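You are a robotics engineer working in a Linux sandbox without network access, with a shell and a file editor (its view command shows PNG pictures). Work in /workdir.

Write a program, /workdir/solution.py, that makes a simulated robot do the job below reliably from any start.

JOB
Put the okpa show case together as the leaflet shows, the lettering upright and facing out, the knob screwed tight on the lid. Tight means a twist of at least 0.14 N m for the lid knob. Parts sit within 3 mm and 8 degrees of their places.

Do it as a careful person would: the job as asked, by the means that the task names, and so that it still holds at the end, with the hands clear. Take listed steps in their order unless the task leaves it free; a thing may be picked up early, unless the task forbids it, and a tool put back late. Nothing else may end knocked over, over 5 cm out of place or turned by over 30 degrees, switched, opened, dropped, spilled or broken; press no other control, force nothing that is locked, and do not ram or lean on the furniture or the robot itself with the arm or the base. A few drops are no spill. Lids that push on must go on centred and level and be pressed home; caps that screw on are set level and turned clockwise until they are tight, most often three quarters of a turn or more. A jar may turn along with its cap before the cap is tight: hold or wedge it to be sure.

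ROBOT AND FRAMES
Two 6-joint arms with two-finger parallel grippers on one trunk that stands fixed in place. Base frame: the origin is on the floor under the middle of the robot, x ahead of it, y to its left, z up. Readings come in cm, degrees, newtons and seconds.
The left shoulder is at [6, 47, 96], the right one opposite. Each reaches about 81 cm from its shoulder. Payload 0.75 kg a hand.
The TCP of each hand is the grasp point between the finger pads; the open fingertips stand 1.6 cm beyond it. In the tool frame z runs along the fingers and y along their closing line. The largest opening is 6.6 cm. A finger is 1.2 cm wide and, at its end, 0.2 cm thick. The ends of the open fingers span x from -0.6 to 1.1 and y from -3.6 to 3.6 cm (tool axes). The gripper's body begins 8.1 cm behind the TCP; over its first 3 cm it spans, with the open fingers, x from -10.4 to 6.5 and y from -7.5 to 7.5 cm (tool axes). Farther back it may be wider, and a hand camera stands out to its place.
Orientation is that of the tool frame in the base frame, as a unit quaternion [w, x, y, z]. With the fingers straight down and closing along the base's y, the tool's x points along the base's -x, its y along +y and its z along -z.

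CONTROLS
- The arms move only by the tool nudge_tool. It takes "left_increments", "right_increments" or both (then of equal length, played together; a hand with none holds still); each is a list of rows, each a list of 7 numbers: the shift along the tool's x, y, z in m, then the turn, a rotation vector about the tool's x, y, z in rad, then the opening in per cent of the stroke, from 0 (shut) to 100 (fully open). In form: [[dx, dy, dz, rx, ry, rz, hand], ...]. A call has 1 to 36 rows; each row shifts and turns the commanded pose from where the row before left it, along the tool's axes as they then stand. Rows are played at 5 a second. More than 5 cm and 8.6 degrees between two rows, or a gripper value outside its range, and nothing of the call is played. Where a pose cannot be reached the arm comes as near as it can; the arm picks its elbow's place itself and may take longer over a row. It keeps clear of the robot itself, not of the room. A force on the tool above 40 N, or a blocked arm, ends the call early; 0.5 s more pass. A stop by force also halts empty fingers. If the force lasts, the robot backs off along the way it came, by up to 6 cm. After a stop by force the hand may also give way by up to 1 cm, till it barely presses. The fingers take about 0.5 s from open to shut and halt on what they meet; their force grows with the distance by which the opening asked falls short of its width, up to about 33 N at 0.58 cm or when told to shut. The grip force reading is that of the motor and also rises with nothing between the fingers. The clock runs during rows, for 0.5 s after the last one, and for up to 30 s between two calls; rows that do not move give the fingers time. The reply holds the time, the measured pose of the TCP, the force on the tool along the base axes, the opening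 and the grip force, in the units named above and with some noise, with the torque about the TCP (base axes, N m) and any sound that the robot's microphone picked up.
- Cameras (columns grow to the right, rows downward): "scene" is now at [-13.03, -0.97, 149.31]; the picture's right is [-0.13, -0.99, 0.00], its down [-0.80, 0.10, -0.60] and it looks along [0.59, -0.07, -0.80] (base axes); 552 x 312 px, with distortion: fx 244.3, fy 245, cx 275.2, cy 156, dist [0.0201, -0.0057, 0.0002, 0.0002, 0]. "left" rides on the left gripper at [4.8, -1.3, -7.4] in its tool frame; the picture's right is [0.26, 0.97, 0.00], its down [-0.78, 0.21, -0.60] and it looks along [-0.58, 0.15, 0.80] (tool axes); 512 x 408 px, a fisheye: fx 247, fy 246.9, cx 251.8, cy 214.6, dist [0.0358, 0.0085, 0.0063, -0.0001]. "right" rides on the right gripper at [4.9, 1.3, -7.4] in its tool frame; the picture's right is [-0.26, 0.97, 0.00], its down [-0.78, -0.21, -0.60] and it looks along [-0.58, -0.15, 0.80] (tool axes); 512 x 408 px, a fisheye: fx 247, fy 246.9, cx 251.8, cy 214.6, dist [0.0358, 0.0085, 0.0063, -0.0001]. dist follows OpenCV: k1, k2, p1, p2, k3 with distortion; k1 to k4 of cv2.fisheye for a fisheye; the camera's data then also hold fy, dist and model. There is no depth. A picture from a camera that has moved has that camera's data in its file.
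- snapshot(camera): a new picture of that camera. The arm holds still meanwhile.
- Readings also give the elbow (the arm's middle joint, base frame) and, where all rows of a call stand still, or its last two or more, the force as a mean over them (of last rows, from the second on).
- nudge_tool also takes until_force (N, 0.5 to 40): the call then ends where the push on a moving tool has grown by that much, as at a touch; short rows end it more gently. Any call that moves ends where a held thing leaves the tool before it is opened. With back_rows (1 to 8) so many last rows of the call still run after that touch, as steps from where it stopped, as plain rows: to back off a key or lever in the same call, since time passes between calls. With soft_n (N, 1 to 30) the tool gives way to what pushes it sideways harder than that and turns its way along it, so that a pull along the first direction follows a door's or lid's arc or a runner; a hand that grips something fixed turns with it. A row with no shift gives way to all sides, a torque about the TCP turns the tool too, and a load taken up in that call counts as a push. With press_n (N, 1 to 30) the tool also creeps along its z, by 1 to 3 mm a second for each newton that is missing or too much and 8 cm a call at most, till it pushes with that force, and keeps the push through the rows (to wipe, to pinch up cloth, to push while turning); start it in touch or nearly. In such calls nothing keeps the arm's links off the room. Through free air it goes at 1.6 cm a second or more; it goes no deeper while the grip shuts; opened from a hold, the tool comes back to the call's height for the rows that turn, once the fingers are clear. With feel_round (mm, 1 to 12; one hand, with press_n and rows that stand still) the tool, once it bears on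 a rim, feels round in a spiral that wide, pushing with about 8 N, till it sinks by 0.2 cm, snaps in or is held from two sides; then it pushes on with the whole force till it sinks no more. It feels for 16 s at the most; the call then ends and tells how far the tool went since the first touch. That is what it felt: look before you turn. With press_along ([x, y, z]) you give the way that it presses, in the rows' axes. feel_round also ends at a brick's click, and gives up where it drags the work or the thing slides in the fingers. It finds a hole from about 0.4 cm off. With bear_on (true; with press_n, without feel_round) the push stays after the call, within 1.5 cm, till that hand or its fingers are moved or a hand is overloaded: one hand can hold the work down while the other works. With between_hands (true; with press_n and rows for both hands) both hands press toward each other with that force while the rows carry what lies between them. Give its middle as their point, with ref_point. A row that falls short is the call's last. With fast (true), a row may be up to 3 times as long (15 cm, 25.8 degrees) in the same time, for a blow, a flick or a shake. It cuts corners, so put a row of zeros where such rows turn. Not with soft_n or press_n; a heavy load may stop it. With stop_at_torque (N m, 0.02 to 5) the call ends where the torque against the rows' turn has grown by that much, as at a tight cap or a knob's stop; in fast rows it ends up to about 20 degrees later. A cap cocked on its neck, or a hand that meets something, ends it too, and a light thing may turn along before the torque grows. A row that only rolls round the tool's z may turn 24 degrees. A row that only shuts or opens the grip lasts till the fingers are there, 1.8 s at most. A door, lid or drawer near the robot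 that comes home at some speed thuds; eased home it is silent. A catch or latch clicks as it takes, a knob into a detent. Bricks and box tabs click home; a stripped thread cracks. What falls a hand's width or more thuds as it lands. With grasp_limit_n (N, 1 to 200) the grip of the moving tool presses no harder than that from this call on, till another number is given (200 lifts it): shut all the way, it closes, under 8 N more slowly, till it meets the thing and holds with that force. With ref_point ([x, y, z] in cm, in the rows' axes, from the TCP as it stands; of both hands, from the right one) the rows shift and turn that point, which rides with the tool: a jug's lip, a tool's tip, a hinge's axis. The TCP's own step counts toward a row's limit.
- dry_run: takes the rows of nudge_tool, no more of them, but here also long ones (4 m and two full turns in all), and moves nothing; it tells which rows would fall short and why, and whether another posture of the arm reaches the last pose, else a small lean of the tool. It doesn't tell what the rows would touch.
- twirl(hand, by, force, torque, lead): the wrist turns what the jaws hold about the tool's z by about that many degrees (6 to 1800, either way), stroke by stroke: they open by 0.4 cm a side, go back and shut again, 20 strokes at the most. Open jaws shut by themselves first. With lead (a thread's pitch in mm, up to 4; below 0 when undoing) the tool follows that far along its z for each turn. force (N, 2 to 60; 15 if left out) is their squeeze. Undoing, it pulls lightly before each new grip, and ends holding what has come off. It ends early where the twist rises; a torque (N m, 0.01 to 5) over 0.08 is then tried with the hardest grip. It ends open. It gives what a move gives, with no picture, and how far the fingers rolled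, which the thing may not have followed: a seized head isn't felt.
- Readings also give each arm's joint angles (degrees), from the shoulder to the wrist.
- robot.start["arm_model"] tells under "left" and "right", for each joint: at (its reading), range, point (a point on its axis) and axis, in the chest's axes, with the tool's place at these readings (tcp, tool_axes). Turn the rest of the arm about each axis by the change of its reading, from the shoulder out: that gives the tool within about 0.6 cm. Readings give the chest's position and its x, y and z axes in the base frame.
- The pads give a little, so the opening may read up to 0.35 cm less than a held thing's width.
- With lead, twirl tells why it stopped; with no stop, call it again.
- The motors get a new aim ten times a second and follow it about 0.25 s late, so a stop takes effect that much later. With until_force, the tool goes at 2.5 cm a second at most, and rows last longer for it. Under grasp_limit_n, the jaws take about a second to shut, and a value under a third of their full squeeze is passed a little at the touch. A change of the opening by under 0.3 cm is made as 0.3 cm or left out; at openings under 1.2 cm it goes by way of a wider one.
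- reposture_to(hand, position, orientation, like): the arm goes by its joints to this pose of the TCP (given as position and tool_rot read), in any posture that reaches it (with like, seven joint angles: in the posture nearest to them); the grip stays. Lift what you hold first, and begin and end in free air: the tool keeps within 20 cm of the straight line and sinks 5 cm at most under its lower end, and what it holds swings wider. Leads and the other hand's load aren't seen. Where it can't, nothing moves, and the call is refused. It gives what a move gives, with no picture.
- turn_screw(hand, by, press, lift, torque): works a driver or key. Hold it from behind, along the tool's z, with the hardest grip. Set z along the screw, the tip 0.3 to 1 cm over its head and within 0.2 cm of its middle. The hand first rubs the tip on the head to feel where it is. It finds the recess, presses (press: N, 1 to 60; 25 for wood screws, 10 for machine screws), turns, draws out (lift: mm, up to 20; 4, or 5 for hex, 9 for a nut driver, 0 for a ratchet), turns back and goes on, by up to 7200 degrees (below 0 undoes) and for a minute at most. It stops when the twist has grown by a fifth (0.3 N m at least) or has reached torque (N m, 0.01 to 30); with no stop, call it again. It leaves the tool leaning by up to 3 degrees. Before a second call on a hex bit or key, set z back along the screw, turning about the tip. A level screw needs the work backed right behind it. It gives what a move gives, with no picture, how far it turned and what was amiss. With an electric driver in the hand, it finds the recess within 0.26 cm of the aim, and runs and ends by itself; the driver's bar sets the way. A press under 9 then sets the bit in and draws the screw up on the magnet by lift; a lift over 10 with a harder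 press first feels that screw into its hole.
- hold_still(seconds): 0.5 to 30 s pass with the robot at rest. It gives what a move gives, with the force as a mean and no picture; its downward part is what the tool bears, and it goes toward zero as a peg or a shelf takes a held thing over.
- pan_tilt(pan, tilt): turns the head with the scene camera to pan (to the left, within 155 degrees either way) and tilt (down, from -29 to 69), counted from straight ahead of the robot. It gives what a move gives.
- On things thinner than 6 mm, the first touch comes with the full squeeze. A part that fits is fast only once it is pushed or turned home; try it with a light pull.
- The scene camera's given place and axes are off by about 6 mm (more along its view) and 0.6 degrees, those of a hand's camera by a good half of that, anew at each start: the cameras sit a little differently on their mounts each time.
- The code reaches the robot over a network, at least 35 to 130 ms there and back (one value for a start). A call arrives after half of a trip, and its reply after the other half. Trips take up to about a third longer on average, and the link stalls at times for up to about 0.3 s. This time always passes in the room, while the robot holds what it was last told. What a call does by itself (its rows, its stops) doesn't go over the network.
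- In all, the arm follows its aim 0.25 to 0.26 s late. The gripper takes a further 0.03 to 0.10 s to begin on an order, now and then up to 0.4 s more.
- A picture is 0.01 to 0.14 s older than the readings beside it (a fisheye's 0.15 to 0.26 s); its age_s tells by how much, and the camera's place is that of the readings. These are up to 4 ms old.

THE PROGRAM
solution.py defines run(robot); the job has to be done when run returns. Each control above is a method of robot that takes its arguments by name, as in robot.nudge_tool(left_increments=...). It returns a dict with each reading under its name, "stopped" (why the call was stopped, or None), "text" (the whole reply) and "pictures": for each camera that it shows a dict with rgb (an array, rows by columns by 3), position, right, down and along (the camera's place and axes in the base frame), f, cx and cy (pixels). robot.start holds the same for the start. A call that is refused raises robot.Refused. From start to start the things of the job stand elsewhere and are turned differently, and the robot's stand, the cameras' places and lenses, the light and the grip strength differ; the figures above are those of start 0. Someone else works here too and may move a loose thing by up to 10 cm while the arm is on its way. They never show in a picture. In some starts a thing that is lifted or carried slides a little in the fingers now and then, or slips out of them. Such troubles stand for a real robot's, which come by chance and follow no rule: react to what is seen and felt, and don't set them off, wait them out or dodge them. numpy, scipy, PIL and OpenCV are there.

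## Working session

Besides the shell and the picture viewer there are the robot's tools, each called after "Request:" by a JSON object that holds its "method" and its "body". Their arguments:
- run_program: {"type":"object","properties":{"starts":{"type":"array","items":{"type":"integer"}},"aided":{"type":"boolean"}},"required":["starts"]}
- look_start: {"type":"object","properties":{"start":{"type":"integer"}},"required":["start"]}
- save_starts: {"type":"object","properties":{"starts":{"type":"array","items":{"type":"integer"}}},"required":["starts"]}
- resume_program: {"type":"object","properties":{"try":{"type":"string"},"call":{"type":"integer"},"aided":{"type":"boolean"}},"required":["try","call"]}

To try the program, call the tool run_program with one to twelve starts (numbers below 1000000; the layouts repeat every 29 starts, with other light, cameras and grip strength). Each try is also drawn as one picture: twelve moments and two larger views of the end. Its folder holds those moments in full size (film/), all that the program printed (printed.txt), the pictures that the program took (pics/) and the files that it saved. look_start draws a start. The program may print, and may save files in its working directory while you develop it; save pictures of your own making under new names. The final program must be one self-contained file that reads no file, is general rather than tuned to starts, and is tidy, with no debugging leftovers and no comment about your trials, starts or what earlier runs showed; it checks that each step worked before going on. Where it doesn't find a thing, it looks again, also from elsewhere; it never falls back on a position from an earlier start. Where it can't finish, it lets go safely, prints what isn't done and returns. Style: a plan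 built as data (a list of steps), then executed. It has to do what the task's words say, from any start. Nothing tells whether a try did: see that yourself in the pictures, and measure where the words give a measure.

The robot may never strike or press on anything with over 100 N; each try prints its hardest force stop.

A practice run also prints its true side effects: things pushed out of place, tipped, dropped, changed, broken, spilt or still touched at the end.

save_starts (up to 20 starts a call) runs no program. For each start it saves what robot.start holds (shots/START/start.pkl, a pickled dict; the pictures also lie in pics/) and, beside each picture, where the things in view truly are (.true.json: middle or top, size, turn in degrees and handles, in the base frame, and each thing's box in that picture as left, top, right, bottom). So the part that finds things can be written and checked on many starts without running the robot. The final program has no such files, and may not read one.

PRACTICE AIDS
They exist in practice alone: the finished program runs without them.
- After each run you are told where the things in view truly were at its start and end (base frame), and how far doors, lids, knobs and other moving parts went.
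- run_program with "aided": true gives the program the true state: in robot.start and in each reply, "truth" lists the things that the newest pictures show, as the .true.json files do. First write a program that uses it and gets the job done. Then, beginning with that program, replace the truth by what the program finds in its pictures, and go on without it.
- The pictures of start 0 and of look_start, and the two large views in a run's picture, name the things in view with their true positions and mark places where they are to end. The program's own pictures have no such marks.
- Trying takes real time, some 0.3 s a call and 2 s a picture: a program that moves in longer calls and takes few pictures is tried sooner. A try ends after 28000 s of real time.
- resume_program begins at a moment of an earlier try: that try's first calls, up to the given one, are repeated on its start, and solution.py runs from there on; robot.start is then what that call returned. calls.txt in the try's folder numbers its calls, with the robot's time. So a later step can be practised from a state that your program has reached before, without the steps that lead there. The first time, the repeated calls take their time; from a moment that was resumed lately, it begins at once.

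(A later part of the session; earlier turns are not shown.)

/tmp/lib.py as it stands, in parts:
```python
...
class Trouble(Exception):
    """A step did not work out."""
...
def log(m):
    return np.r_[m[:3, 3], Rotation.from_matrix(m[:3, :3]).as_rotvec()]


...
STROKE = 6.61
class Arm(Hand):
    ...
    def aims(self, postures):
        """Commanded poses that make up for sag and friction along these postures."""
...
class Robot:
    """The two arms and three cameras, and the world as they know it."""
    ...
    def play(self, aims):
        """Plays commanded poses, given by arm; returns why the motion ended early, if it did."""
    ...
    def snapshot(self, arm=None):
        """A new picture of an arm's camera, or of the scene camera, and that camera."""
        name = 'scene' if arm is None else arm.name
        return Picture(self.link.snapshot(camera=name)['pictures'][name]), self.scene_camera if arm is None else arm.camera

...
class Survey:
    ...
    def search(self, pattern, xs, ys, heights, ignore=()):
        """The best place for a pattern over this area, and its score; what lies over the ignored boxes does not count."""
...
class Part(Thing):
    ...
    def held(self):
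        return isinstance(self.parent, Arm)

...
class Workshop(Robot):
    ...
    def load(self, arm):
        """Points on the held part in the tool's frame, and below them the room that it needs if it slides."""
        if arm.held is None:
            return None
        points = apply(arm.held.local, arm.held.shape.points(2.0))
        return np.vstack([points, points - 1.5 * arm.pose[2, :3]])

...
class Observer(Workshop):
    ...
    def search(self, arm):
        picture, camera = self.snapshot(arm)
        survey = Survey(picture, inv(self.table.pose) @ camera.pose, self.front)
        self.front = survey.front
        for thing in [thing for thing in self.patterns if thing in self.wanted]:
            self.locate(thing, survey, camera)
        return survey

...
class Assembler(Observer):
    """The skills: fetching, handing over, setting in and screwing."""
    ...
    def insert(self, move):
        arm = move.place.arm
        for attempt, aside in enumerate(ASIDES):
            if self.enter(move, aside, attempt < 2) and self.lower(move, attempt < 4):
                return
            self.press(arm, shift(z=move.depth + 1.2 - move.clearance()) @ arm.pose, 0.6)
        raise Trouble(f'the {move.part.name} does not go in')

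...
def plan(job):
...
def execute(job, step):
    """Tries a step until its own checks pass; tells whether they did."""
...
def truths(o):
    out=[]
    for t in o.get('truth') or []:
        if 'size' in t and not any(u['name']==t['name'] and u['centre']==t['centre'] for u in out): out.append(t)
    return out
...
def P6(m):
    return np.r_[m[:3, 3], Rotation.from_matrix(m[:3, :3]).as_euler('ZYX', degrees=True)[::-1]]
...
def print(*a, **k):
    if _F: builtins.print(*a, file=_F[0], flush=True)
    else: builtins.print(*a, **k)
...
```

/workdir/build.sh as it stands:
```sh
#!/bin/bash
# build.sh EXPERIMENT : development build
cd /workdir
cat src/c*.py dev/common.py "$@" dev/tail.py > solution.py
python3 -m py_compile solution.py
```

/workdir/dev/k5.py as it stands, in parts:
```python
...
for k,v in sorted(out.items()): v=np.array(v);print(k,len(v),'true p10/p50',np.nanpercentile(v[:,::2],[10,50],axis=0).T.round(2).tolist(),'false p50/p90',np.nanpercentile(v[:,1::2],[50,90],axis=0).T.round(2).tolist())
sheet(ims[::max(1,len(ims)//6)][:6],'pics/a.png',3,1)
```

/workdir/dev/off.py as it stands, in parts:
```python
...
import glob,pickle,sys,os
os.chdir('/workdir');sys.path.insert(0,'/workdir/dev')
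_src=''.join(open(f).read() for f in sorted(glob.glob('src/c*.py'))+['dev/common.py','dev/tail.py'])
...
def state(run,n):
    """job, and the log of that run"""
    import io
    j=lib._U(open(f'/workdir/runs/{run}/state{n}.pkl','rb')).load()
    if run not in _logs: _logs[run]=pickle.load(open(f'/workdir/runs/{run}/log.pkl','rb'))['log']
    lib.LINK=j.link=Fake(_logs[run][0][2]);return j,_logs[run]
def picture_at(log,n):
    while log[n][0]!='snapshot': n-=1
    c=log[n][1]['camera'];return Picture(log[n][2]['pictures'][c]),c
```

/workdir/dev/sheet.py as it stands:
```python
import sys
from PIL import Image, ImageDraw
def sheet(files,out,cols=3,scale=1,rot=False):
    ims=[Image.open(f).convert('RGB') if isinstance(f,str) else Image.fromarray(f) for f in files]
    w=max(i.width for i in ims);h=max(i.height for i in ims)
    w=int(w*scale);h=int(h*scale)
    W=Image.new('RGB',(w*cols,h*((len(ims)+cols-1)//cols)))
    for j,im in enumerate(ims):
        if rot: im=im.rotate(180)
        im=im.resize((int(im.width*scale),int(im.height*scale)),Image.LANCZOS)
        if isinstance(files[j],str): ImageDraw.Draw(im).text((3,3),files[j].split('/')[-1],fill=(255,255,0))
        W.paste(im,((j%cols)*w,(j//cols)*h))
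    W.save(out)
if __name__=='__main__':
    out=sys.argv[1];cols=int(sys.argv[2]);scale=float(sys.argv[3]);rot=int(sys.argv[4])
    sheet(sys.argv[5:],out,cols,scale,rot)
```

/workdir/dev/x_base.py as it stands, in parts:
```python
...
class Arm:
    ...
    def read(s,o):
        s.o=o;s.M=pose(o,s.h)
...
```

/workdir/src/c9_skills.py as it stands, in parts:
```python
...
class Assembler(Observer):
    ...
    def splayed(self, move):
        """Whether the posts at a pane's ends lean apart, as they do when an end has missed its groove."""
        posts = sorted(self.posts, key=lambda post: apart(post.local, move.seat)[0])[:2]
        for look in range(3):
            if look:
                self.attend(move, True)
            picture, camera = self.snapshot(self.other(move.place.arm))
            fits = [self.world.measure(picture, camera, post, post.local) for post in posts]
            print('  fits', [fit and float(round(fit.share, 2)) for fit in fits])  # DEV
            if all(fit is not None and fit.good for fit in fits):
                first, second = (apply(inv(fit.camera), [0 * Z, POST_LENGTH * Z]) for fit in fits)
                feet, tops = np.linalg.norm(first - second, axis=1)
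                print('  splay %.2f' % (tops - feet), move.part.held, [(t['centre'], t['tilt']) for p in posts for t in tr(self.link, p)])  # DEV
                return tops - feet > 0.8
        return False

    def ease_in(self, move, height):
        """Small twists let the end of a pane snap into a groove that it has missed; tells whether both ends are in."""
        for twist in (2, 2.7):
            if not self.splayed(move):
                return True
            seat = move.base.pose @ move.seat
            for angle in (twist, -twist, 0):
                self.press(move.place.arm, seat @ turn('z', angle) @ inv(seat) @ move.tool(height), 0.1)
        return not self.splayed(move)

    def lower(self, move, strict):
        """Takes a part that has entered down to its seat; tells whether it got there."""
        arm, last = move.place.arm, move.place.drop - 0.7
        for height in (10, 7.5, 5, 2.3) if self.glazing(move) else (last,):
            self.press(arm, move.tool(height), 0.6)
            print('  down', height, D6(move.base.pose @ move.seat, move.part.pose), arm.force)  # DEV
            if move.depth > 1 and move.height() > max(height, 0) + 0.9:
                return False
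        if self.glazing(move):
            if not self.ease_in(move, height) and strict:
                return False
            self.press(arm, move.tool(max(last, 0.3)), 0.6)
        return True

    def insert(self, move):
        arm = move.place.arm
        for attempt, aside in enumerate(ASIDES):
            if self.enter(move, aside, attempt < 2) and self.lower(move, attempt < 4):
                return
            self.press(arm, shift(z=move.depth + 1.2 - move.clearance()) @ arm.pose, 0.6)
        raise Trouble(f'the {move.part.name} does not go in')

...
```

```bash
cd /workdir && python3 - <<'E'
def sub(f,a,b):
    s=open(f).read();assert s.count(a)==1,(f,a,s.count(a));open(f,'w').write(s.replace(a,b))
f='src/c9_skills.py'
s=open(f).read();a=s.index("    def ease_in");b=s.index("    def lower")
open(f,'w').write(s[:a]+s[b:])
sub(f,'''            if not self.ease_in(move, height) and strict:
''','''            if strict and self.splayed(move):
''')
sub(f,'attempt < 4):','attempt < 5):')
sub(f,'tops - feet > 0.8','tops - feet > 0.85')
E
sed -n '/def splayed/,/def carry_out/p' src/c9_skills.py; grep -n "slipped\|TROUBLE" runs/017_*/dev.txt | cut -c1-170 | head -60
```

```text
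    def splayed(self, move):
        """Whether the posts at a pane's ends lean apart, as they do when an end has missed its groove."""
        posts = sorted(self.posts, key=lambda post: apart(post.local, move.seat)[0])[:2]
        for look in range(3):
            if look:
                self.attend(move, True)
            picture, camera = self.snapshot(self.other(move.place.arm))
            fits = [self.world.measure(picture, camera, post, post.local) for post in posts]
            print('  fits', [fit and float(round(fit.share, 2)) for fit in fits])  # DEV
            if all(fit is not None and fit.good for fit in fits):
                first, second = (apply(inv(fit.camera), [0 * Z, POST_LENGTH * Z]) for fit in fits)
                feet, tops = np.linalg.norm(first - second, axis=1)
                print('  splay %.2f' % (tops - feet), move.part.held, [(t['centre'], t['tilt']) for p in posts for t in tr(self.link, p)])  # DEV
                return tops - feet > 0.85
        return False

    def lower(self, move, strict):
        """Takes a part that has entered down to its seat; tells whether it got there."""
        arm, last = move.place.arm, move.place.drop - 0.7
        for height in (10, 7.5, 5, 2.3) if self.glazing(move) else (last,):
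            self.press(arm, move.tool(height), 0.6)
            print('  down', height, D6(move.base.pose @ move.seat, move.part.pose), arm.force)  # DEV
            if move.depth > 1 and move.height() > max(height, 0) + 0.9:
                return False
        if self.glazing(move):
            if strict and self.splayed(move):
                return False
            self.press(arm, move.tool(max(last, 0.3)), 0.6)
        return True

    def insert(self, move):
        arm = move.place.arm
        for attempt, aside in enumerate(ASIDES):
            if self.enter(move, aside, attempt < 2) and self.lower(move, attempt < 5):
                return
            self.press(arm, shift(z=move.depth + 1.2 - move.clearance()) @ arm.pose, 0.6)
        raise Trouble(f'the {move.part.name} does not go in')

    def confirm(self, move):
        """Looks whether a part that was let go sits in its seat."""
        part, arm = move.part, move.place.arm
        if self.glazing(move) and self.splayed(move):
            self.world.put(part, move.base, shift(z=1.2) @ move.seat, IN_GROOVES)
            part.rise = move.depth - 1
            raise Trouble(f'the {part.name} is wedged between the posts')
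        opaque = part not in self.panes
        part.alternatives = [shift(z=height) for height in (0.8, 1.7) if opaque and height < move.depth + 0.5]
        seen = any([part in self.regard(viewer, part) for viewer in (self.other(arm), arm)])
        for viewer in (self.other(arm), arm):
            if not seen or (opaque and move.astray() > 0.4):
                seen = self.behold(viewer, part, True) or seen
        print('  left', seen, D6(move.seat, part.local), S6(self.world.doubt(part, move.base)))  # DEV
        part.alternatives, part.fallen, part.rise = [], False, max(move.depth - move.clearance(), 0.5)
        if not seen:
            self.lose(part)
            raise Trouble(f'the {part.name} is not to be seen in its place')
        if opaque and move.astray() > 0.45:
            raise Trouble(f'the {part.name} does not sit right')

    def carry_out(self, move):
runs/017_start0/dev.txt:150:TROUBLE 267 ['fit', 'carry_out', 'bring', 'travel', 'drive', 'follow']
runs/017_start0/dev.txt:154:TROUBLE 280 ['fit', 'carry_out', 'fetch', 'grab', 'miss']
runs/017_start0/dev.txt:159:TROUBLE 294 ['fit', 'carry_out', 'fetch', 'grab', 'miss']
runs/017_start0/dev.txt:164:TROUBLE 306 ['fit', 'carry_out', 'fetch', 'grab', 'miss']
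runs/017_start0/dev.txt:169:TROUBLE 318 ['fit', 'carry_out', 'fetch', 'grab', 'miss']
runs/017_start0/dev.txt:174:TROUBLE 331 ['fit', 'carry_out', 'fetch', 'grab', 'miss']
runs/017_start0/dev.txt:179:TROUBLE 343 ['fit', 'carry_out', 'fetch', 'grab', 'miss']
runs/017_start0/dev.txt:184:TROUBLE 356 ['fit', 'carry_out', 'fetch', 'grab', 'miss']
runs/017_start0/dev.txt:189:TROUBLE 368 ['fit', 'carry_out', 'fetch', 'grab', 'miss']
runs/017_start1/dev.txt:13:TROUBLE 25 ['draw_plinth']
runs/017_start1/dev.txt:125:TROUBLE 253 ['fit', 'carry_out', 'insert', 'enter', 'as_planned']
runs/017_start12/dev.txt:40:TROUBLE 89 ['fit', 'carry_out', 'fetch', 'as_planned']
runs/017_start12/dev.txt:157:TROUBLE 260 ['fit', 'carry_out', 'insert', 'enter', 'as_planned']
runs/017_start12/dev.txt:219:TROUBLE 342 ['fit', 'carry_out', 'insert', 'enter', 'as_planned']
runs/017_start12/dev.txt:252:TROUBLE 378 ['fit', 'carry_out', 'fetch', 'glide', 'follow']
runs/017_start14/dev.txt:250:TROUBLE 431 ['fit', 'carry_out', 'fetch', 'as_planned']
runs/017_start17/dev.txt:12:TROUBLE 25 ['draw_plinth']
runs/017_start17/dev.txt:244:TROUBLE 462 ['fit', 'carry_out', 'fetch', 'as_planned']
runs/017_start26/dev.txt:51:TROUBLE 104 ['fit', 'carry_out', 'confirm']
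runs/017_start27/dev.txt:12:TROUBLE 29 ['draw_plinth']
runs/017_start27/dev.txt:66:TROUBLE 134 ['fit', 'carry_out', 'insert', 'enter', 'as_planned']
runs/017_start27/dev.txt:73:TROUBLE 142 ['fit', 'carry_out', 'insert', 'enter', 'as_planned']
runs/017_start27/dev.txt:237:TROUBLE 393 ['fit', 'carry_out', 'confirm']
runs/017_start27/dev.txt:268:TROUBLE 437 ['fit', 'carry_out', 'confirm']
runs/017_start27/dev.txt:371:TROUBLE 572 ['fit', 'carry_out', 'insert', 'enter', 'as_planned']
runs/017_start27/dev.txt:428:TROUBLE 639 ['fit', 'carry_out', 'insert', 'enter', 'as_planned']
runs/017_start27/dev.txt:476:TROUBLE 703 ['fit', 'carry_out', 'insert', 'enter', 'as_planned']
runs/017_start27/dev.txt:546:TROUBLE 785 ['fit', 'carry_out', 'insert']
runs/017_start27/dev.txt:594:TROUBLE 840 ['fit', 'carry_out', 'insert', 'enter', 'as_planned']
runs/017_start27/dev.txt:643:TROUBLE 895 ['fit', 'carry_out', 'insert', 'enter', 'as_planned']
runs/017_start27/dev.txt:737:TROUBLE 978 ['fit', 'carry_out', 'insert', 'enter', 'as_planned']
runs/017_start27/dev.txt:810:TROUBLE 1052 ['fit', 'carry_out', 'insert']
runs/017_start27/dev.txt:874:TROUBLE 1140 ['fit', 'carry_out', 'insert']
runs/017_start3/dev.txt:79:TROUBLE 160 ['fit', 'carry_out', 'confirm']
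runs/017_start3/dev.txt:280:TROUBLE 471 ['fit', 'carry_out', 'fetch', 'grab', 'approach', 'miss']
runs/017_start4/dev.txt:33:TROUBLE 67 ['fit', 'carry_out', 'confirm']
runs/017_start4/dev.txt:220:TROUBLE 377 ['fit', 'carry_out', 'confirm']
runs/017_start4/dev.txt:255:TROUBLE 421 ['fit', 'carry_out', 'confirm']
runs/017_start4/dev.txt:260:TROUBLE 431 ['fit', 'carry_out', 'fetch', 'grab', 'approach', 'glide', 'follow']
runs/017_start4/dev.txt:285:TROUBLE 453 ['fit', 'carry_out', 'insert', 'enter', 'as_planned']
runs/017_start4/dev.txt:327:TROUBLE 482 ['fit', 'carry_out', 'confirm']
runs/017_start4/dev.txt:337:TROUBLE 493 ['fit', 'carry_out', 'fetch', 'grab', 'approach', 'glide', 'follow']
runs/017_start4/dev.txt:348:TROUBLE 503 ['fit', 'carry_out', 'fetch', 'grab', 'approach', 'glide', 'follow']
runs/017_start4/dev.txt:358:TROUBLE 513 ['fit', 'carry_out', 'fetch', 'grab', 'approach', 'glide', 'follow']
runs/017_start4/dev.txt:369:TROUBLE 523 ['fit', 'carry_out', 'fetch', 'grab', 'approach', 'glide', 'follow']
runs/017_start7/dev.txt:11:TROUBLE 25 ['draw_plinth']
runs/017_start7/dev.txt:16:TROUBLE 41 ['draw_plinth']
runs/017_start7/dev.txt:21:TROUBLE 57 ['draw_plinth']
runs/017_start7/dev.txt:123:TROUBLE 244 ['fit', 'carry_out', 'fetch', 'glide', 'follow']
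runs/017_start7/dev.txt:180:TROUBLE 356 ['fit', 'carry_out', 'insert', 'enter', 'as_planned']
runs/017_start7/dev.txt:305:TROUBLE 498 ['fit', 'carry_out', 'insert', 'enter', 'as_planned']
runs/017_start7/dev.txt:314:TROUBLE 505 ['fit', 'carry_out', 'bring', 'miss']
runs/017_start7/dev.txt:451:TROUBLE 640 ['fit', 'carry_out', 'insert']
runs/017_start7/dev.txt:538:TROUBLE 707 ['fit', 'carry_out', 'insert', 'enter', 'as_planned']
runs/017_start7/dev.txt:641:TROUBLE 788 ['fit', 'carry_out', 'insert', 'enter', 'as_planned']
runs/017_start7/dev.txt:656:TROUBLE 797 ['fit', 'carry_out', 'insert', 'enter', 'as_planned']
runs/017_start7/dev.txt:691:TROUBLE 822 ['fit', 'carry_out', 'insert', 'enter', 'as_planned']
runs/017_start7/dev.txt:749:TROUBLE 876 ['fit', 'carry_out', 'insert', 'enter', 'as_planned']
runs/017_start7/dev.txt:758:TROUBLE 885 ['fit', 'carry_out', 'insert', 'enter', 'as_planned']
runs/017_start7/dev.txt:790:TROUBLE 930 ['fit', 'carry_out', 'insert', 'enter', 'as_planned']
```

```bash
cd /workdir && cat > dev/z1.py <<'E'
def arm_drops(job, kinds):
    rng = np.random.default_rng(int(abs(job.left.read[0, 3]) * 1000))
    follow, job_dropped = Robot.follow, []
    def dropping(self, paths):
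        arm, postures = next(iter(paths.items()))
        stack = [f.name for f in traceback.extract_stack()]
        if arm.held and 'drive' in stack and 'set_back' not in stack and 'watch' not in stack and arm.held.name in kinds and not hasattr(arm.held, 'dropped') and len(postures) > 6:
            arm.held.dropped = True
            k = int(rng.uniform(0.15, 0.95) * len(postures)); aims = arm.aims(postures)
            self.play({arm: aims[:k]})
            print('DROP', len(LINK.log), arm.held.name, P6(arm.held.pose))
            arm.grip = 100 * (arm.held.kind.width + 1.0) / STROKE; self.play({arm: aims[k:k + 3]})
            arm.grip = 0.0; self.play({arm: [arm.aim] * 4})
            self.snapshot(None)
            print('  lies', [(t['name'], t['centre'], t['yaw'], t['tilt']) for t in truths(LINK.last) if arm.held.name.split()[-1] in t['name'] and 'board' not in t['name']])
            raise Trouble('dropped for practice')
        return follow(self, paths)
    Robot.follow = dropping
def main(link):
    job = Assembler(link)
    arm_drops(job, ('post', 'top frame', 'lid', 'knob'))
    steps = [s for s in plan(job) if 'pane' not in s.task and 'tight' not in s.task]
    for s in steps: s.attempts = min(s.attempts, 5)
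    while steps and execute(job, steps[0]): steps.pop(0)
    builtins.print('left', [s.task for s in steps][:1])
E
./build.sh dev/z1.py
```

```text
(no output)
```

Request:
{"method": "run_program", "body": {"starts": [1,3,5,7,9,11], "aided": true}}

```text
start 1: the program ran to its end; ended at 196 s after 88 calls; force stops 0; side effects: case post3 is still touched; picture: runs/022_start1/film.png
truly, at the start (base frame, cm): show case plinth middle [39.5, -6.9, 75.3], turned -180.0 degrees; corner post middle [55.3, 31.5, 82.6], turned 85.0 degrees; corner post middle [54.8, 25.5, 82.6], turned -95.0 degrees; corner post middle [54.2, 19.6, 82.6], turned 175.0 degrees; corner post middle [53.7, 13.6, 82.6], turned -5.0 degrees; top frame middle [36.4, 22.7, 75.8], turned -95.0 degrees; lettered pane middle [46.3, -36.5, 81.2], turned -93.0 degrees; short pane middle [50.0, -36.7, 81.2], turned -93.0 degrees; short pane middle [53.7, -36.9, 81.2], turned -93.0 degrees; long plain pane middle [57.4, -37.0, 81.2], turned -93.0 degrees; show case lid middle [35.0, -35.9, 76.8], turned -93.0 degrees; lid knob middle [36.4, 22.2, 76.1], turned 85.0 degrees; post board middle [41.9, 22.2, 75.3], turned -95.0 degrees; pane board middle [42.8, -36.3, 75.5], turned -93.0 degrees; show case leaflet middle [76.4, 2.2, 87.3], turned -75.0 degrees
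truly, at the end (base frame, cm): show case plinth middle [36.7, -6.7, 75.3], turned 180.0 degrees; corner post middle [55.3, 31.5, 82.6], turned 85.0 degrees; corner post middle [54.8, 25.5, 82.6], turned -95.0 degrees; corner post middle [54.2, 19.6, 82.6], turned 175.0 degrees; corner post middle [48.2, -14.9, 86.6], turned -152.0 degrees; top frame middle [36.4, 22.7, 75.8], turned -95.0 degrees; lettered pane middle [46.3, -36.5, 81.2], turned -93.0 degrees; short pane middle [50.0, -36.7, 81.2], turned -93.0 degrees; short pane middle [53.7, -36.9, 81.2], turned -93.0 degrees; long plain pane middle [57.4, -37.0, 81.2], turned -93.0 degrees; show case lid middle [35.0, -35.9, 76.8], turned -93.0 degrees; lid knob middle [36.4, 22.2, 76.1], turned 85.0 degrees; pane board middle [42.8, -36.3, 75.5], turned -93.0 degrees; show case leaflet middle [76.4, 2.2, 87.3], turned -75.0 degrees; post board middle [41.9, 22.2, 75.3], turned -95.0 degrees
45 stand post 1 in the pl - dropped for practice
55 stand post 1 in the pl - the post is not placed as it seemed
82 stand post 1 in the pl - row 1 steps farther than a row can; nothing moved
83 stand post 1 in the pl - row 1 steps farther than a row can; nothing moved
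84 stand post 1 in the pl - row 1 steps farther than a row can; nothing moved
left ['stand post 1 in the plinth']

start 3: the program ran to its end; ended at 225 s after 106 calls; force stops 0; side effects: case post3 is still touched; picture: runs/022_start3/film.png
truly, at the start (base frame, cm): show case plinth middle [45.9, -9.6, 75.3], turned -176.0 degrees; corner post middle [55.2, 31.3, 82.6], turned 95.0 degrees; corner post middle [55.8, 25.3, 82.6], turned -85.0 degrees; corner post middle [56.3, 19.3, 82.6], turned -175.0 degrees; corner post middle [56.9, 13.3, 82.6], turned 5.0 degrees; top frame middle [38.3, 19.1, 75.8], turned -85.0 degrees; lettered pane middle [46.2, -37.4, 81.2], turned -94.0 degrees; short pane middle [49.9, -37.6, 81.2], turned -94.0 degrees; short pane middle [53.6, -37.9, 81.2], turned -94.0 degrees; long plain pane middle [57.3, -38.2, 81.2], turned -94.0 degrees; show case lid middle [34.8, -36.5, 76.8], turned -94.0 degrees; lid knob middle [50.8, 32.5, 76.1], turned 2.0 degrees; post board middle [43.8, 19.6, 75.3], turned -85.0 degrees; pane board middle [42.6, -37.1, 75.5], turned -94.0 degrees
truly, at the end (base frame, cm): show case plinth middle [36.8, -7.6, 75.3], turned 179.0 degrees; corner post middle [55.2, 31.3, 82.6], turned 95.0 degrees; corner post middle [55.8, 25.3, 82.6], turned -85.0 degrees; corner post middle [26.8, 5.1, 75.6], turned -103.0 degrees; corner post middle [29.9, -9.3, 100.9], turned -44.0 degrees; top frame middle [38.3, 19.4, 75.8], turned -85.0 degrees; lettered pane middle [46.2, -37.4, 81.2], turned -94.0 degrees; short pane middle [49.9, -37.6, 81.2], turned -94.0 degrees; short pane middle [53.6, -37.9, 81.2], turned -94.0 degrees; long plain pane middle [57.3, -38.2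, 81.2], turned -94.0 degrees; show case lid middle [34.8, -36.5, 76.8], turned -94.0 degrees; lid knob middle [50.8, 32.5, 76.1], turned 2.0 degrees; pane board middle [42.6, -37.1, 75.5], turned -94.0 degrees; post board middle [43.8, 19.6, 75.3], turned -85.0 degrees
45 stand post 1 in the pl - dropped for practice
66 stand post 1 in the pl - dropped for practice
74 stand post 1 in the pl - the post is not where it was
82 stand post 1 in the pl - the post is not where it was
105 stand post 1 in the pl - the post has shifted in the fingers
left ['stand post 1 in the plinth']

start 5: the program ran to its end; ended at 202 s after 111 calls; force stops 0; side effects: none; picture: runs/022_start5/film.png
truly, at the start (base frame, cm): show case plinth middle [44.5, -0.8, 75.3], turned -16.0 degrees; corner post middle [58.2, 40.8, 82.6], turned 90.0 degrees; corner post middle [58.2, 34.8, 82.6], turned -90.0 degrees; corner post middle [58.3, 28.8, 82.6], turned -180.0 degrees; corner post middle [58.3, 22.8, 82.6], turned 0.0 degrees; top frame middle [40.2, 30.2, 75.8], turned -90.0 degrees; lettered pane middle [51.5, -30.2, 81.2], turned -92.0 degrees; short pane middle [55.2, -30.4, 81.2], turned -92.0 degrees; short pane middle [58.9, -30.5, 81.2], turned -92.0 degrees; long plain pane middle [62.6, -30.6, 81.2], turned -92.0 degrees; show case lid middle [38.5, -35.1, 76.8], turned 98.0 degrees; lid knob middle [40.2, 29.7, 76.1], turned 90.0 degrees; pane board middle [47.9, -30.1, 75.5], turned -92.0 degrees; post board middle [45.7, 30.2, 75.3], turned -90.0 degrees
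truly, at the end (base frame, cm): show case plinth middle [41.0, 4.9, 75.3], turned -1.0 degrees; corner post middle [58.2, 40.8, 82.6], turned 90.0 degrees; corner post middle [58.2, 34.8, 82.6], turned -90.0 degrees; corner post middle [65.8, 44.4, 75.0], turned 177.0 degrees; corner post middle [58.3, 22.8, 82.6], turned 0.0 degrees; top frame middle [40.2, 30.2, 75.8], turned -90.0 degrees; lettered pane middle [51.5, -30.2, 81.2], turned -92.0 degrees; short pane middle [55.2, -30.4, 81.2], turned -92.0 degrees; short pane middle [58.9, -30.5, 81.2], turned -92.0 degrees; long plain pane middle [62.6, -30.6, 81.2], turned -92.0 degrees; show case lid middle [38.5, -35.1, 76.8], turned 98.0 degrees; lid knob middle [40.2, 29.7, 76.1], turned 90.0 degrees; yellow t-shirt middle [65.0, 59.6, 77.4], its own corners (two of the hem, then the upper outer ends) [[64.4, 52.4, 74.2], [62.7, 59.0, 74.1], [74.8, 61.1, 74.1], [57.6, 53.4, 74.3]], the middle of its top edge [70.2, 68.6, 74.2], 17% lying open; post board middle [45.7, 30.2, 75.3], turned -90.0 degrees; pane board middle [47.9, -30.1, 75.5], turned -92.0 degrees
25 draw the plinth within - a fingertip is not in its socket
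44 draw the plinth within - the plinth did not follow the fingers
78 stand post 1 in the pl - dropped for practice
86 stand post 1 in the pl - the post is not where it was
94 stand post 1 in the pl - the post is not where it was
102 stand post 1 in the pl - the post is not where it was
110 stand post 1 in the pl - the post is not where it was
left ['stand post 1 in the plinth']

start 7: the program ran to its end; ended at 149 s after 74 calls; force stops 0; side effects: none; picture: runs/022_start7/film.png
truly, at the start (base frame, cm): show case plinth middle [51.7, 2.3, 75.3], turned 178.0 degrees; corner post middle [59.0, 42.6, 82.6], turned 98.0 degrees; corner post middle [59.8, 36.6, 82.6], turned -82.0 degrees; corner post middle [60.6, 30.7, 82.6], turned -172.0 degrees; corner post middle [61.4, 24.7, 82.6], turned 8.0 degrees; top frame middle [42.5, 29.7, 75.8], turned -82.0 degrees; lettered pane middle [50.6, -31.1, 81.2], turned -89.0 degrees; short pane middle [54.3, -31.1, 81.2], turned -89.0 degrees; short pane middle [58.0, -31.0, 81.2], turned -89.0 degrees; long plain pane middle [61.7, -31.0, 81.2], turned -89.0 degrees; show case lid middle [40.5, -33.4, 76.8], turned 96.0 degrees; lid knob middle [42.6, 29.2, 76.1], turned 98.0 degrees; yellow t-shirt middle [65.0, 59.4, 77.5], its own corners (two of the hem, then the upper outer ends) [[64.5, 51.3, 74.2], [62.7, 58.9, 74.1], [74.8, 61.0, 74.1], [57.7, 53.3, 74.3]], the middle of its top edge [70.3, 68.6, 74.2], 17% lying open
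truly, at the end (base frame, cm): show case plinth middle [42.0, -5.3, 75.3], turned 179.0 degrees; corner post middle [59.0, 42.5, 82.6], turned 98.0 degrees; corner post middle [59.9, 35.7, 82.7], turned -82.0 degrees; corner post middle [63.9, 40.7, 77.0], turned -83.0 degrees; corner post middle [61.4, 24.7, 82.6], turned 8.0 degrees; top frame middle [42.5, 29.7, 75.8], turned -82.0 degrees; lettered pane middle [50.6, -31.1, 81.2], turned -89.0 degrees; short pane middle [54.3, -31.1, 81.2], turned -89.0 degrees; short pane middle [58.0, -31.0, 81.2], turned -89.0 degrees; long plain pane middle [61.7, -31.0, 81.2], turned -89.0 degrees; show case lid middle [40.5, -33.4, 76.8], turned 96.0 degrees; lid knob middle [42.6, 29.2, 76.1], turned 98.0 degrees; post board middle [48.0, 30.5, 75.3], turned -82.0 degrees; yellow t-shirt middle [65.0, 59.4, 77.5], its own corners (two of the hem, then the upper outer ends) [[64.5, 51.3, 74.2], [62.7, 58.9, 74.1], [74.8, 61.0, 74.1], [57.7, 53.3, 74.3]], the middle of its top edge [70.3, 68.6, 74.2], 17% lying open; pane board middle [47.1, -31.2, 75.5], turned -89.0 degrees
45 stand post 1 in the pl - dropped for practice
55 stand post 1 in the pl - the post board is not where it was
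61 stand post 1 in the pl - the post board is not where it was
67 stand post 1 in the pl - the post board is not where it was
73 stand post 1 in the pl - the post board is not where it was
left ['stand post 1 in the plinth']

start 9: the program ran to its end; ended at 176 s after 91 calls; force stops 0; side effects: none; picture: runs/022_start9/film.png
truly, at the start (base frame, cm): show case plinth middle [46.5, 7.9, 75.3], turned 174.0 degrees; corner post middle [55.3, 50.0, 82.6], turned 90.0 degrees; corner post middle [55.3, 44.0, 82.6], turned -90.0 degrees; corner post middle [55.3, 38.0, 82.6], turned 180.0 degrees; corner post middle [55.3, 32.0, 82.6], turned 0.0 degrees; top frame middle [37.3, 39.6, 75.8], turned -90.0 degrees; lettered pane middle [46.8, -20.5, 81.2], turned -88.0 degrees; short pane middle [50.5, -20.4, 81.2], turned -88.0 degrees; short pane middle [54.2, -20.3, 81.2], turned -88.0 degrees; long plain pane middle [57.9, -20.2, 81.2], turned -88.0 degrees; show case lid middle [35.4, -20.9, 76.8], turned -88.0 degrees; lid knob middle [50.8, 49.3, 76.1], turned 14.0 degrees; post board middle [42.8, 39.5, 75.3], turned -90.0 degrees; pane board middle [43.2, -20.7, 75.5], turned -88.0 degrees; show case leaflet middle [74.3, 21.7, 87.3], turned -92.0 degrees
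truly, at the end (base frame, cm): show case plinth middle [38.5, 7.6, 75.3], turned -167.0 degrees; corner post middle [61.8, 6.7, 75.0], turned 170.0 degrees; corner post middle [55.3, 44.0, 82.6], turned -90.0 degrees; corner post middle [53.7, 6.2, 81.7], turned 129.0 degrees; corner post middle [55.3, 32.0, 82.6], turned 0.0 degrees; top frame middle [37.3, 39.6, 75.8], turned -90.0 degrees; lettered pane middle [46.8, -20.5, 81.2], turned -88.0 degrees; short pane middle [50.5, -20.4, 81.2], turned -88.0 degrees; short pane middle [54.2, -20.3, 81.2], turned -88.0 degrees; long plain pane middle [57.9, -20.2, 81.2], turned -88.0 degrees; show case lid middle [35.4, -20.9, 76.8], turned -88.0 degrees; lid knob middle [50.8, 49.3, 76.1], turned 14.0 degrees; show case leaflet middle [74.3, 21.7, 87.3], turned -92.0 degrees; post board middle [42.8, 39.5, 75.3], turned -90.0 degrees; pane board middle [43.2, -20.7, 75.5], turned -88.0 degrees
45 stand post 1 in the pl - dropped for practice
66 stand post 1 in the pl - dropped for practice
74 stand post 1 in the pl - the post is not where it was
82 stand post 1 in the pl - the post is not where it was
90 stand post 1 in the pl - the post is not where it was
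left ['stand post 1 in the plinth']

start 11: the program ran to its end; ended at 146 s after 78 calls; force stops 0; side effects: none; picture: runs/022_start11/film.png
truly, at the start (base frame, cm): show case plinth middle [47.4, 4.0, 75.3], turned -89.0 degrees; corner post middle [58.4, 46.8, 82.6], turned 95.0 degrees; corner post middle [58.9, 40.8, 82.6], turned -85.0 degrees; corner post middle [59.5, 34.8, 82.6], turned -175.0 degrees; corner post middle [60.0, 28.8, 82.6], turned 5.0 degrees; top frame middle [41.4, 34.8, 75.8], turned -85.0 degrees; lettered pane middle [50.9, -26.2, 81.2], turned -90.0 degrees; short pane middle [54.6, -26.2, 81.2], turned -90.0 degrees; short pane middle [58.3, -26.2, 81.2], turned -90.0 degrees; long plain pane middle [62.0, -26.2, 81.2], turned -90.0 degrees; show case lid middle [39.5, -26.2, 76.8], turned -90.0 degrees; lid knob middle [41.4, 34.3, 76.1], turned 95.0 degrees; pane board middle [47.3, -26.2, 75.5], turned -90.0 degrees; yellow t-shirt middle [65.0, 64.4, 77.5], its own corners (two of the hem, then the upper outer ends) [[64.5, 56.4, 74.2], [62.7, 63.9, 74.1], [74.8, 66.1, 74.1], [57.7, 58.4, 74.3]], the middle of its top edge [70.2, 73.6, 74.2], 17% lying open
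truly, at the end (base frame, cm): show case plinth middle [38.5, 4.6, 75.3], turned -89.0 degrees; corner post middle [79.6, 25.4, 75.3], turned 93.0 degrees; corner post middle [58.9, 40.8, 82.6], turned -85.0 degrees; corner post middle [59.5, 34.8, 82.6], turned -175.0 degrees; corner post middle [60.0, 28.8, 82.6], turned 5.0 degrees; top frame middle [41.4, 34.8, 75.8], turned -85.0 degrees; lettered pane middle [50.9, -26.2, 81.2], turned -90.0 degrees; short pane middle [54.6, -26.2, 81.2], turned -90.0 degrees; short pane middle [58.3, -26.2, 81.2], turned -90.0 degrees; long plain pane middle [62.0, -26.2, 81.2], turned -90.0 degrees; show case lid middle [39.5, -26.2, 76.8], turned -90.0 degrees; lid knob middle [41.4, 34.3, 76.1], turned 95.0 degrees; post board middle [46.9, 35.3, 75.3], turned -85.0 degrees; yellow t-shirt middle [65.0, 64.4, 77.5], its own corners (two of the hem, then the upper outer ends) [[64.5, 56.4, 74.2], [62.7, 63.9, 74.1], [74.8, 66.1, 74.1], [57.7, 58.4, 74.3]], the middle of its top edge [70.2, 73.6, 74.2], 17% lying open; pane board middle [47.3, -26.2, 75.5], turned -90.0 degrees
45 stand post 1 in the pl - dropped for practice
53 stand post 1 in the pl - the post is not where it was
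61 stand post 1 in the pl - the post is not where it was
69 stand post 1 in the pl - the post is not where it was
77 stand post 1 in the pl - the post is not where it was
left ['stand post 1 in the plinth']
```

```bash
cd /workdir; for s in 1 3 5; do echo "== $s"; sed -n '/DROP/,$p' runs/022_start$s/dev.txt | grep -v "in hand\|   wide" | cut -c1-330 | head -32; done
```

```text
== 1
DROP 43 post [  45.86   -4.65   88.81   50.19   52.65 -144.07]
  !! 43 nudge_tool None ['heard: thud']
  lies [('corner post', [55.3, 31.5, 82.6], 85.0, 0), ('corner post', [54.8, 25.5, 82.6], -95.0, 0), ('corner post', [54.2, 19.6, 82.6], 175.0, 0), ('corner post', [39.9, 0.8, 77.7], 178.0, 92)]
stand post 1 in the plinth: dropped for practice
TROUBLE 45 ['fit', 'carry_out', 'hand_over', 'travel', 'drive', 'dropping']
  trace [ 38.5    1.2    2.65   0.     0.   100.3 ] 0.90
post          cost 5.6 seat [11.5 -8. ] | l tilt 70 at [0.  0.9 7.8] c0.4 => r tilt 10 at [ 0.   0.  12.3] c0.0 via [ 30.  -9. -40.]
stand post 1 in the plinth: the post is not placed as it seemed
TROUBLE 55 ['fit', 'carry_out', 'fetch', 'grab', 'approach']
post          cost 1.7 seat [11.5 -8. ] | r tilt 40 at [ 0.   0.  12.3] c0.6 c0.0 d0
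   short 0.36
   short 0.34
   short 0.31
   short 0.31
  at grasp [ 0.29  0.1  -0.06 -0.14  0.44 -0.2 ] [0.12 0.16 0.16 0.28 0.2  0.47]
stand post 1 in the plinth: row 1 steps farther than a row can; nothing moved
TROUBLE 82 ['fit', 'carry_out', 'insert', 'enter', 'glide', 'dropping', 'follow', 'play', 'f', 'call', '_answer']
post          cost 0.0 seat [11.5 -8. ] | r tilt 40 at [ 0.   0.2 12.2] c0.0 c0.0 d0
stand post 1 in the plinth: row 1 steps farther than a row can; nothing moved
TROUBLE 83 ['fit', 'carry_out', 'bring', 'travel', 'drive', 'dropping', 'follow', 'play', 'f', 'call', '_answer']
post          cost 0.0 seat [11.5 -8. ] | r tilt 40 at [ 0.   0.2 12.2] c0.0 c0.0 d0
stand post 1 in the plinth: row 1 steps farther than a row can; nothing moved
TROUBLE 84 ['fit', 'carry_out', 'bring', 'travel', 'drive', 'dropping', 'follow', 'play', 'f', 'call', '_answer']
== 3
DROP 43 post [ 35.07   5.21  82.26  -8.55 -47.12   6.03]
  lies [('corner post', [55.2, 31.3, 82.6], 95.0, 0), ('corner post', [55.8, 25.3, 82.6], -85.0, 0), ('corner post', [26.8, 5.1, 75.6], -103.0, 97), ('corner post', [56.9, 13.3, 82.6], 5.0, 0)]
stand post 1 in the plinth: dropped for practice
TROUBLE 45 ['fit', 'carry_out', 'hand_over', 'travel', 'drive', 'dropping']
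  trace [ 28.5   5.    0.    0.    0.  166.5] 0.81
post          cost 5.0 seat [11.5 -8. ] | l tilt 60^ at [-0.9  0.   8. ] c0.0 => r tilt 10 at [ 0.   0.  12.3] c0.1 via [  30.   -9. -120.]
   short 0.39
   short 0.1
  at grasp [-0.09  0.    0.04 -0.   -0.08  0.39] [0.15 0.26 0.19 0.48 0.26 0.45]
DROP 64 post [ 50.35   2.11  85.1  -39.88  71.39  89.69]
  lies [('corner post', [55.2, 31.3, 82.6], 95.0, 0), ('corner post', [55.8, 25.3, 82.6], -85.0, 0), ('corner post', [26.8, 5.1, 75.6], -103.0, 97), ('corner post', [41.1, 12.5, 77.1], 57.0, 99)]
stand post 1 in the plinth: dropped for practice
TROUBLE 66 ['fit', 'carry_out', 'hand_over', 'travel', 'drive', 'dropping']
  trace [40.   10.    2.68  0.    0.    1.4 ] 0.82
   see 72 l post 0.25 53 False
   see 74 l post board 0.27 9 False
   see 74 l post 0.36 71 False
stand post 1 in the plinth: the post is not where it was
TROUBLE 74 ['fit', 'examine', 'miss']
  trace [39.8  10.    2.68  0.    0.    0.2 ] 0.83
   see 80 l post 0.33 71 False
   see 82 l post board 0.27 10 False
   see 82 l post 0.38 72 False
stand post 1 in the plinth: the post is not where it was
TROUBLE 82 ['fit', 'examine', 'miss']
  trace [ 39.5   11.     2.05   0.     0.   150.  ] 0.81
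   see 90 l post board 0.90 19 False
post          cost 4.9 seat [11.5 -8. ] | l tilt 70 at [0.  0.  7.5] c0.3 => r tilt 10 at [ 0.   0.  12.3] c0.0 via [ 30.  -9. 140.]
   see 94 l post board 0.42 11 False
   short 0.3
   short 0.35
   short 0.2
== 5
DROP 76 post [ 70.58  35.19  99.45 -19.53   8.86 167.2 ]
  !! 76 nudge_tool None ['heard: thud']
  lies [('corner post', [58.2, 40.8, 82.6], 90.0, 0), ('corner post', [58.2, 34.8, 82.6], -90.0, 0), ('corner post', [65.8, 44.4, 75.0], 177.0, 90), ('corner post', [58.3, 22.8, 82.6], 0.0, 0)]
stand post 1 in the plinth: dropped for practice
TROUBLE 78 ['fit', 'carry_out', 'bring', 'travel', 'drive', 'dropping']
  trace [64.7 53.2  0.   0.   0.  37. ] 0.81
   see 84 l post 0.33 35 False
   see 86 l post 0.38 57 False
stand post 1 in the plinth: the post is not where it was
TROUBLE 86 ['fit', 'examine', 'miss']
  trace [64.5 53.2  0.   0.   0.  37.3] 0.81
   see 92 l post 0.39 41 False
   see 94 l plinth 0.67 14 False
   see 94 l post 0.37 54 False
stand post 1 in the plinth: the post is not where it was
TROUBLE 94 ['fit', 'examine', 'miss']
  trace [64.5 53.2  0.   0.   0.  37.3] 0.81
   see 100 l post 0.42 45 False
   see 102 l post 0.34 50 False
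stand post 1 in the plinth: the post is not where it was
TROUBLE 102 ['fit', 'examine', 'miss']
  trace [64.5 53.2  0.   0.   0.  37.3] 0.81
   see 108 l post 0.38 40 False
   see 110 l post 0.32 44 False
stand post 1 in the plinth: the post is not where it was
TROUBLE 110 ['fit', 'examine', 'miss']
```

```bash
cd /workdir && for s in 7 9 11; do echo "== $s"; sed -n '/DROP/,$p' runs/022_start$s/dev.txt | grep -v "in hand\|   wide" | cut -c1-330 | head -22; done; sed -n 1,25p runs/022_start5/dev.txt | cut -c1-200
```

```text
== 7
DROP 43 post [  69.33   34.82  118.92  138.34  -35.19 -129.15]
  !! 43 nudge_tool None ['heard: thud, thud']
  lies [('corner post', [59.0, 42.5, 82.6], 98.0, 0), ('corner post', [59.9, 35.7, 82.7], -82.0, 8), ('corner post', [63.9, 40.7, 77.0], -83.0, 74), ('corner post', [61.4, 24.7, 82.6], 8.0, 0)]
stand post 1 in the plinth: dropped for practice
TROUBLE 45 ['fit', 'carry_out', 'hand_over', 'travel', 'drive', 'dropping']
  trace [62.6 41.8  0.9  0.   0.  36.2] 0.74
   see 51 l post 0.32 44 False
post          cost 7.0 seat [11.5 -8. ] | l tilt 50 at [-0.  -0.8 12.9] c0.5 => r tilt 60 at [0.  0.  7.5] c0.0 via [  37.   -9. -140.]
   see 55 l post 0.12 23 False
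stand post 1 in the plinth: the post board is not where it was
TROUBLE 55 ['fit', 'carry_out', 'fetch', 'grab', 'approach', 'miss']
  locate post board [47.  29.8  0.   0.   0.   8.5] 0.68
post          cost 7.1 seat [11.5 -8. ] | l tilt 50^ at [-0.  -0.8 12.9] c0.3 => r tilt 60 at [0.  0.  7.5] c0.0 via [  30.   -9. -140.]
   see 61 l post 0.17 16 False
stand post 1 in the plinth: the post board is not where it was
TROUBLE 61 ['fit', 'carry_out', 'fetch', 'grab', 'approach', 'miss']
  locate post board [47.  29.8  0.   0.   0.   8.5] 0.68
post          cost 7.2 seat [11.5 -8. ] | l tilt 30 at [ 0.   0.  12.3] c0.3 => r tilt 70 at [0.  0.  7.5] c0.8 via [  37.    0. -140.]
   see 67 l post 0.12 21 False
stand post 1 in the plinth: the post board is not where it was
TROUBLE 67 ['fit', 'carry_out', 'fetch', 'grab', 'approach', 'miss']
  locate post board [47.  29.8  0.   0.   0.   8.5] 0.68
== 9
DROP 43 post [ 64.91  15.54  91.27 -24.28  -2.24  90.55]
  !! 43 nudge_tool None ['heard: thud']
  lies [('corner post', [61.8, 6.7, 75.0], 170.0, 90), ('corner post', [55.3, 44.0, 82.6], -90.0, 0), ('corner post', [55.3, 38.0, 82.6], 180.0, 0), ('corner post', [55.3, 32.0, 82.6], 0.0, 0)]
stand post 1 in the plinth: dropped for practice
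TROUBLE 45 ['fit', 'carry_out', 'bring', 'travel', 'drive', 'dropping']
  trace [59.7  6.2  0.   0.   0.  85.3] 0.93
post          cost 0.9 seat [11.5 -8. ] | l tilt 30 at [ 0.   0.  12.3] c0.3 c0.0 d0
   short 0.06
  at grasp [ 0.04  0.03 -0.03  0.11 -0.02  0.04] [0.13 0.16 0.17 0.22 0.23 0.43]
DROP 64 post [ 53.38   6.13  80.29   0.65  -1.4  112.09]
  lies [('corner post', [61.8, 6.7, 75.0], 170.0, 90), ('corner post', [55.3, 44.0, 82.6], -90.0, 0), ('corner post', [53.7, 6.2, 81.7], 128.0, 0), ('corner post', [55.3, 32.0, 82.6], 0.0, 0)]
stand post 1 in the plinth: dropped for practice
TROUBLE 66 ['fit', 'carry_out', 'bring', 'travel', 'drive', 'dropping']
  trace [58.3  9.3  0.   0.   0.  40.6] 0.90
   see 72 l post 0.27 51 False
   see 74 l post 0.28 47 False
stand post 1 in the plinth: the post is not where it was
TROUBLE 74 ['fit', 'examine', 'miss']
  trace [58.2  9.3  0.   0.   0.  41.2] 0.90
   see 80 l post 0.31 60 False
   see 82 l lid 0.47 15 False
   see 82 l post 0.30 50 False
== 11
DROP 43 post [ 72.81  34.13  96.18 -34.38 -13.63  94.61]
  !! 43 nudge_tool None ['heard: thud, thud']
  lies [('corner post', [79.6, 25.4, 75.3], 93.0, 90), ('corner post', [58.9, 40.8, 82.6], -85.0, 0), ('corner post', [59.5, 34.8, 82.6], -175.0, 0), ('corner post', [60.0, 28.8, 82.6], 5.0, 0)]
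stand post 1 in the plinth: dropped for practice
TROUBLE 45 ['fit', 'carry_out', 'bring', 'travel', 'drive', 'dropping']
  trace [62.7 54.   0.   0.   0.  38.2] 0.57
   see 51 l post 0.31 47 False
   see 53 l post 0.30 53 False
stand post 1 in the plinth: the post is not where it was
TROUBLE 53 ['fit', 'examine', 'miss']
  trace [62.7 54.   0.   0.   0.  36.4] 0.56
   see 59 l post 0.26 46 False
   see 61 l post 0.30 38 False
stand post 1 in the plinth: the post is not where it was
TROUBLE 61 ['fit', 'examine', 'miss']
  trace [62.7 54.   0.   0.   0.  36.4] 0.56
   see 67 l post 0.28 50 False
   see 69 l post 0.33 53 False
stand post 1 in the plinth: the post is not where it was
TROUBLE 69 ['fit', 'examine', 'miss']
  trace [63.  54.   0.   0.   0.  37.1] 0.63
   see 75 l post 0.27 48 False
  locate post board [45.5 28.5  0.   0.   0.   0.5] 0.70
  locate pane board [ 48.5 -31.5   0.    0.    0.   -2.6] 1.00
  locate plinth [ 45.3  -2.    0.    0.    0.  164.1] 1.60
  locate top frame [40.3 28.8  0.9  0.   0.  89.4] 1.00
  locate leaflet [ 71.7  -4.2   0.    0.    0.  -12.4] 0.92
  locate lid [ 38.8 -36.5   0.9   0.    0.   98.7] 0.84
  locate knob [41.2 28.4  0.9  0.   0.   0. ] 1.00
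DONE 13 find the parts cpu 6
  tips [-11.24   7.74   2.61] [11.69 -7.65  1.73]
draw the plinth within reach: a fingertip is not in its socket
TROUBLE 25 ['draw_plinth']
   wide 35 r pane board same 1.00 [ 0.02  0.08  0.01  0.01 -0.03  0.06]
  tips [-11.41   7.83   1.71] [11.66 -7.74  1.78]
  !! 41 nudge_tool None ['right hand out of reach, approached as far as the arm can: row 8 (row 8: joint 2 at its end (1 is at the shoulder); short by 0.5 cm and 0.0 degrees)']
   see 44 r top frame 0.57 16 False
plinth [41.3   6.   74.28  0.    0.    0.76] [42.42  3.96 74.27  0.01 -0.02 -4.08]
draw the plinth within reach: the plinth did not follow the fingers
TROUBLE 44 ['draw_plinth']
  tips [11.58  7.79  1.43] [-11.45  -7.77   1.59]
plinth [40.8   6.   74.27  0.    0.   -0.08] [41.1   5.47 74.28 -0.01 -0.01 -0.56]
DONE 62 draw the plinth within reach cpu 14
post          cost 2.7 seat [11.5 -8. ] | l tilt 50 at [ 0.   0.  12.3] c0.8 c0.2 d0
   short 0.16
  at grasp [ 0.1  -0.08  0.11  0.13  0.22  0.45] [0.18 0.22 0.18 0.35 0.33 0.47]
  in hand moved [ 0.05  0.   -0.02  0.62 -0.31  0.16] [0.14 0.03 0.17 0.28 0.64 0.33] 1.93
```

```bash
cd /workdir && cat > dev/s1.py <<'E'
import pickle,glob,numpy as np,re
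np.set_printoptions(precision=1,suppress=True,linewidth=200)
for f in sorted(glob.glob('runs/0[01]*/log.pkl')):
    try: log=pickle.load(open(f,'rb'))['log']
    except Exception as e: continue
    for n,(c,k,o) in enumerate(log):
        if o.get('stopped') and re.search('left the|slip|leaves|no longer|lost',o['stopped']+''):
            side='left' if 'left_increments' in k else 'right'
            # grasp moment
            m=n-1
            while m>0 and not (log[m][0]=='nudge_tool' and side+'_increments' in log[m][1] and log[m][1][side+'_increments'][0][6]>0): m-=1
            g=log[m+1][2]
            while side+'_position' not in g: m+=1;g=log[m+1][2]
            print(f[5:-8],n,o['stopped'][:60],'| width',g[side+'_opening'],'grasp at',g[side+'_position'],'now',o[side+'_position'],'dt %.1f'%(o['t']-g['t']),'calls',n-m-1,'rows',len(k[side+'_increments']), re.findall('heard.*',o['text']))
E
python3 dev/s1.py; python3 dev/lv.py runs/022_start5 2 1.5 2>/dev/null | cut -c1-400
```

```text
011_start12 50 stopped in row 11 (right hand): the held thing left the tool | width 1.93 grasp at [29.93, -10.01, 106.56] now [35.06, -16.43, 103.96] dt 7.4 calls 5 rows 31 ['heard: thud']
012_start14 104 stopped in row 8 (left hand): the held thing left the tool;  | width 1.91 grasp at [60.24, 33.2, 85.97] now [30.76, 2.73, 85.82] dt 27.4 calls 12 rows 9 []
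012_start7 51 stopped in row 4 (right hand): the held thing left the tool; | width 1.93 grasp at [37.42, -9.19, 102.22] now [39.6, -10.36, 98.73] dt 6.4 calls 5 rows 36 ['heard: thud']
017_start0 267 stopped in row 15 (right hand): the held thing left the tool | width 0.22 grasp at [62.9, -33.13, 85.39] now [52.85, -5.6, 103.27] dt 7.2 calls 3 rows 27 ['heard: thud']
017_start12 378 stopped in row 6 (left hand): the held thing left the tool;  | width 2.97 grasp at [45.21, 17.42, 76.91] now [45.2, 17.32, 79.56] dt 1.7 calls 1 rows 10 []
017_start7 244 stopped in row 10 (right hand): the held thing left the tool | width 0.22 grasp at [58.59, -35.96, 86.58] now [58.51, -36.01, 91.25] dt 2.4 calls 1 rows 13 []
[(5, 's'), (6, 's'), (7, 's'), (8, 'l'), (10, 'l'), (11, 'r'), (13, 'r'), (15, 'l'), (17, 'l'), (20, 'r'), (22, 'r'), (30, 'l'), (32, 'l'), (35, 'r'), (37, 'r'), (43, 'l'), (44, 'r'), (48, 'l'), (50, 'l'), (53, 'r'), (55, 'r'), (61, 'l'), (62, 'r'), (65, 's'), (66, 's'), (68, 'l'), (70, 'l'), (74, 'l'), (78, 's'), (81, 's'), (82, 's'), (84, 'l'), (86, 'l'), (89, 's'), (90, 's'), (92, 'l'), (94, 'l
```

```bash
cd /workdir && cat > dev/v1.py <<'E'
import sys;sys.path.insert(0,'/workdir/dev')
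from off import *
ims=[]
for spec in sys.argv[2:]:
    run,n=spec.split(':');log=pickle.load(open(f'runs/{run}/log.pkl','rb'))['log'];pic,c=picture_at(log,int(n))
    im=cv2.resize(pic.rgb.astype(np.uint8),None,fx=1.5,fy=1.5,interpolation=cv2.INTER_CUBIC);cv2.putText(im,spec,(4,14),0,.5,(255,255,0));ims.append(im)
k=int(sys.argv[1]);h=max(i.shape[0] for i in ims);w=max(i.shape[1] for i in ims);ims=[np.pad(i,((0,h-i.shape[0]),(0,w-i.shape[1]),(0,0))) for i in ims];ims+=[ims[0]*0]*(-len(ims)%k)
cv2.imwrite('pics/a.png',np.vstack([np.hstack(ims[i:i+k]) for i in range(0,len(ims),k)])[...,::-1])
E
python3 dev/v1.py 2 022_start5:66 022_start5:82 022_start11:49 022_start3:70 022_start9:70 022_start7:49
```

```text
(no output)
```

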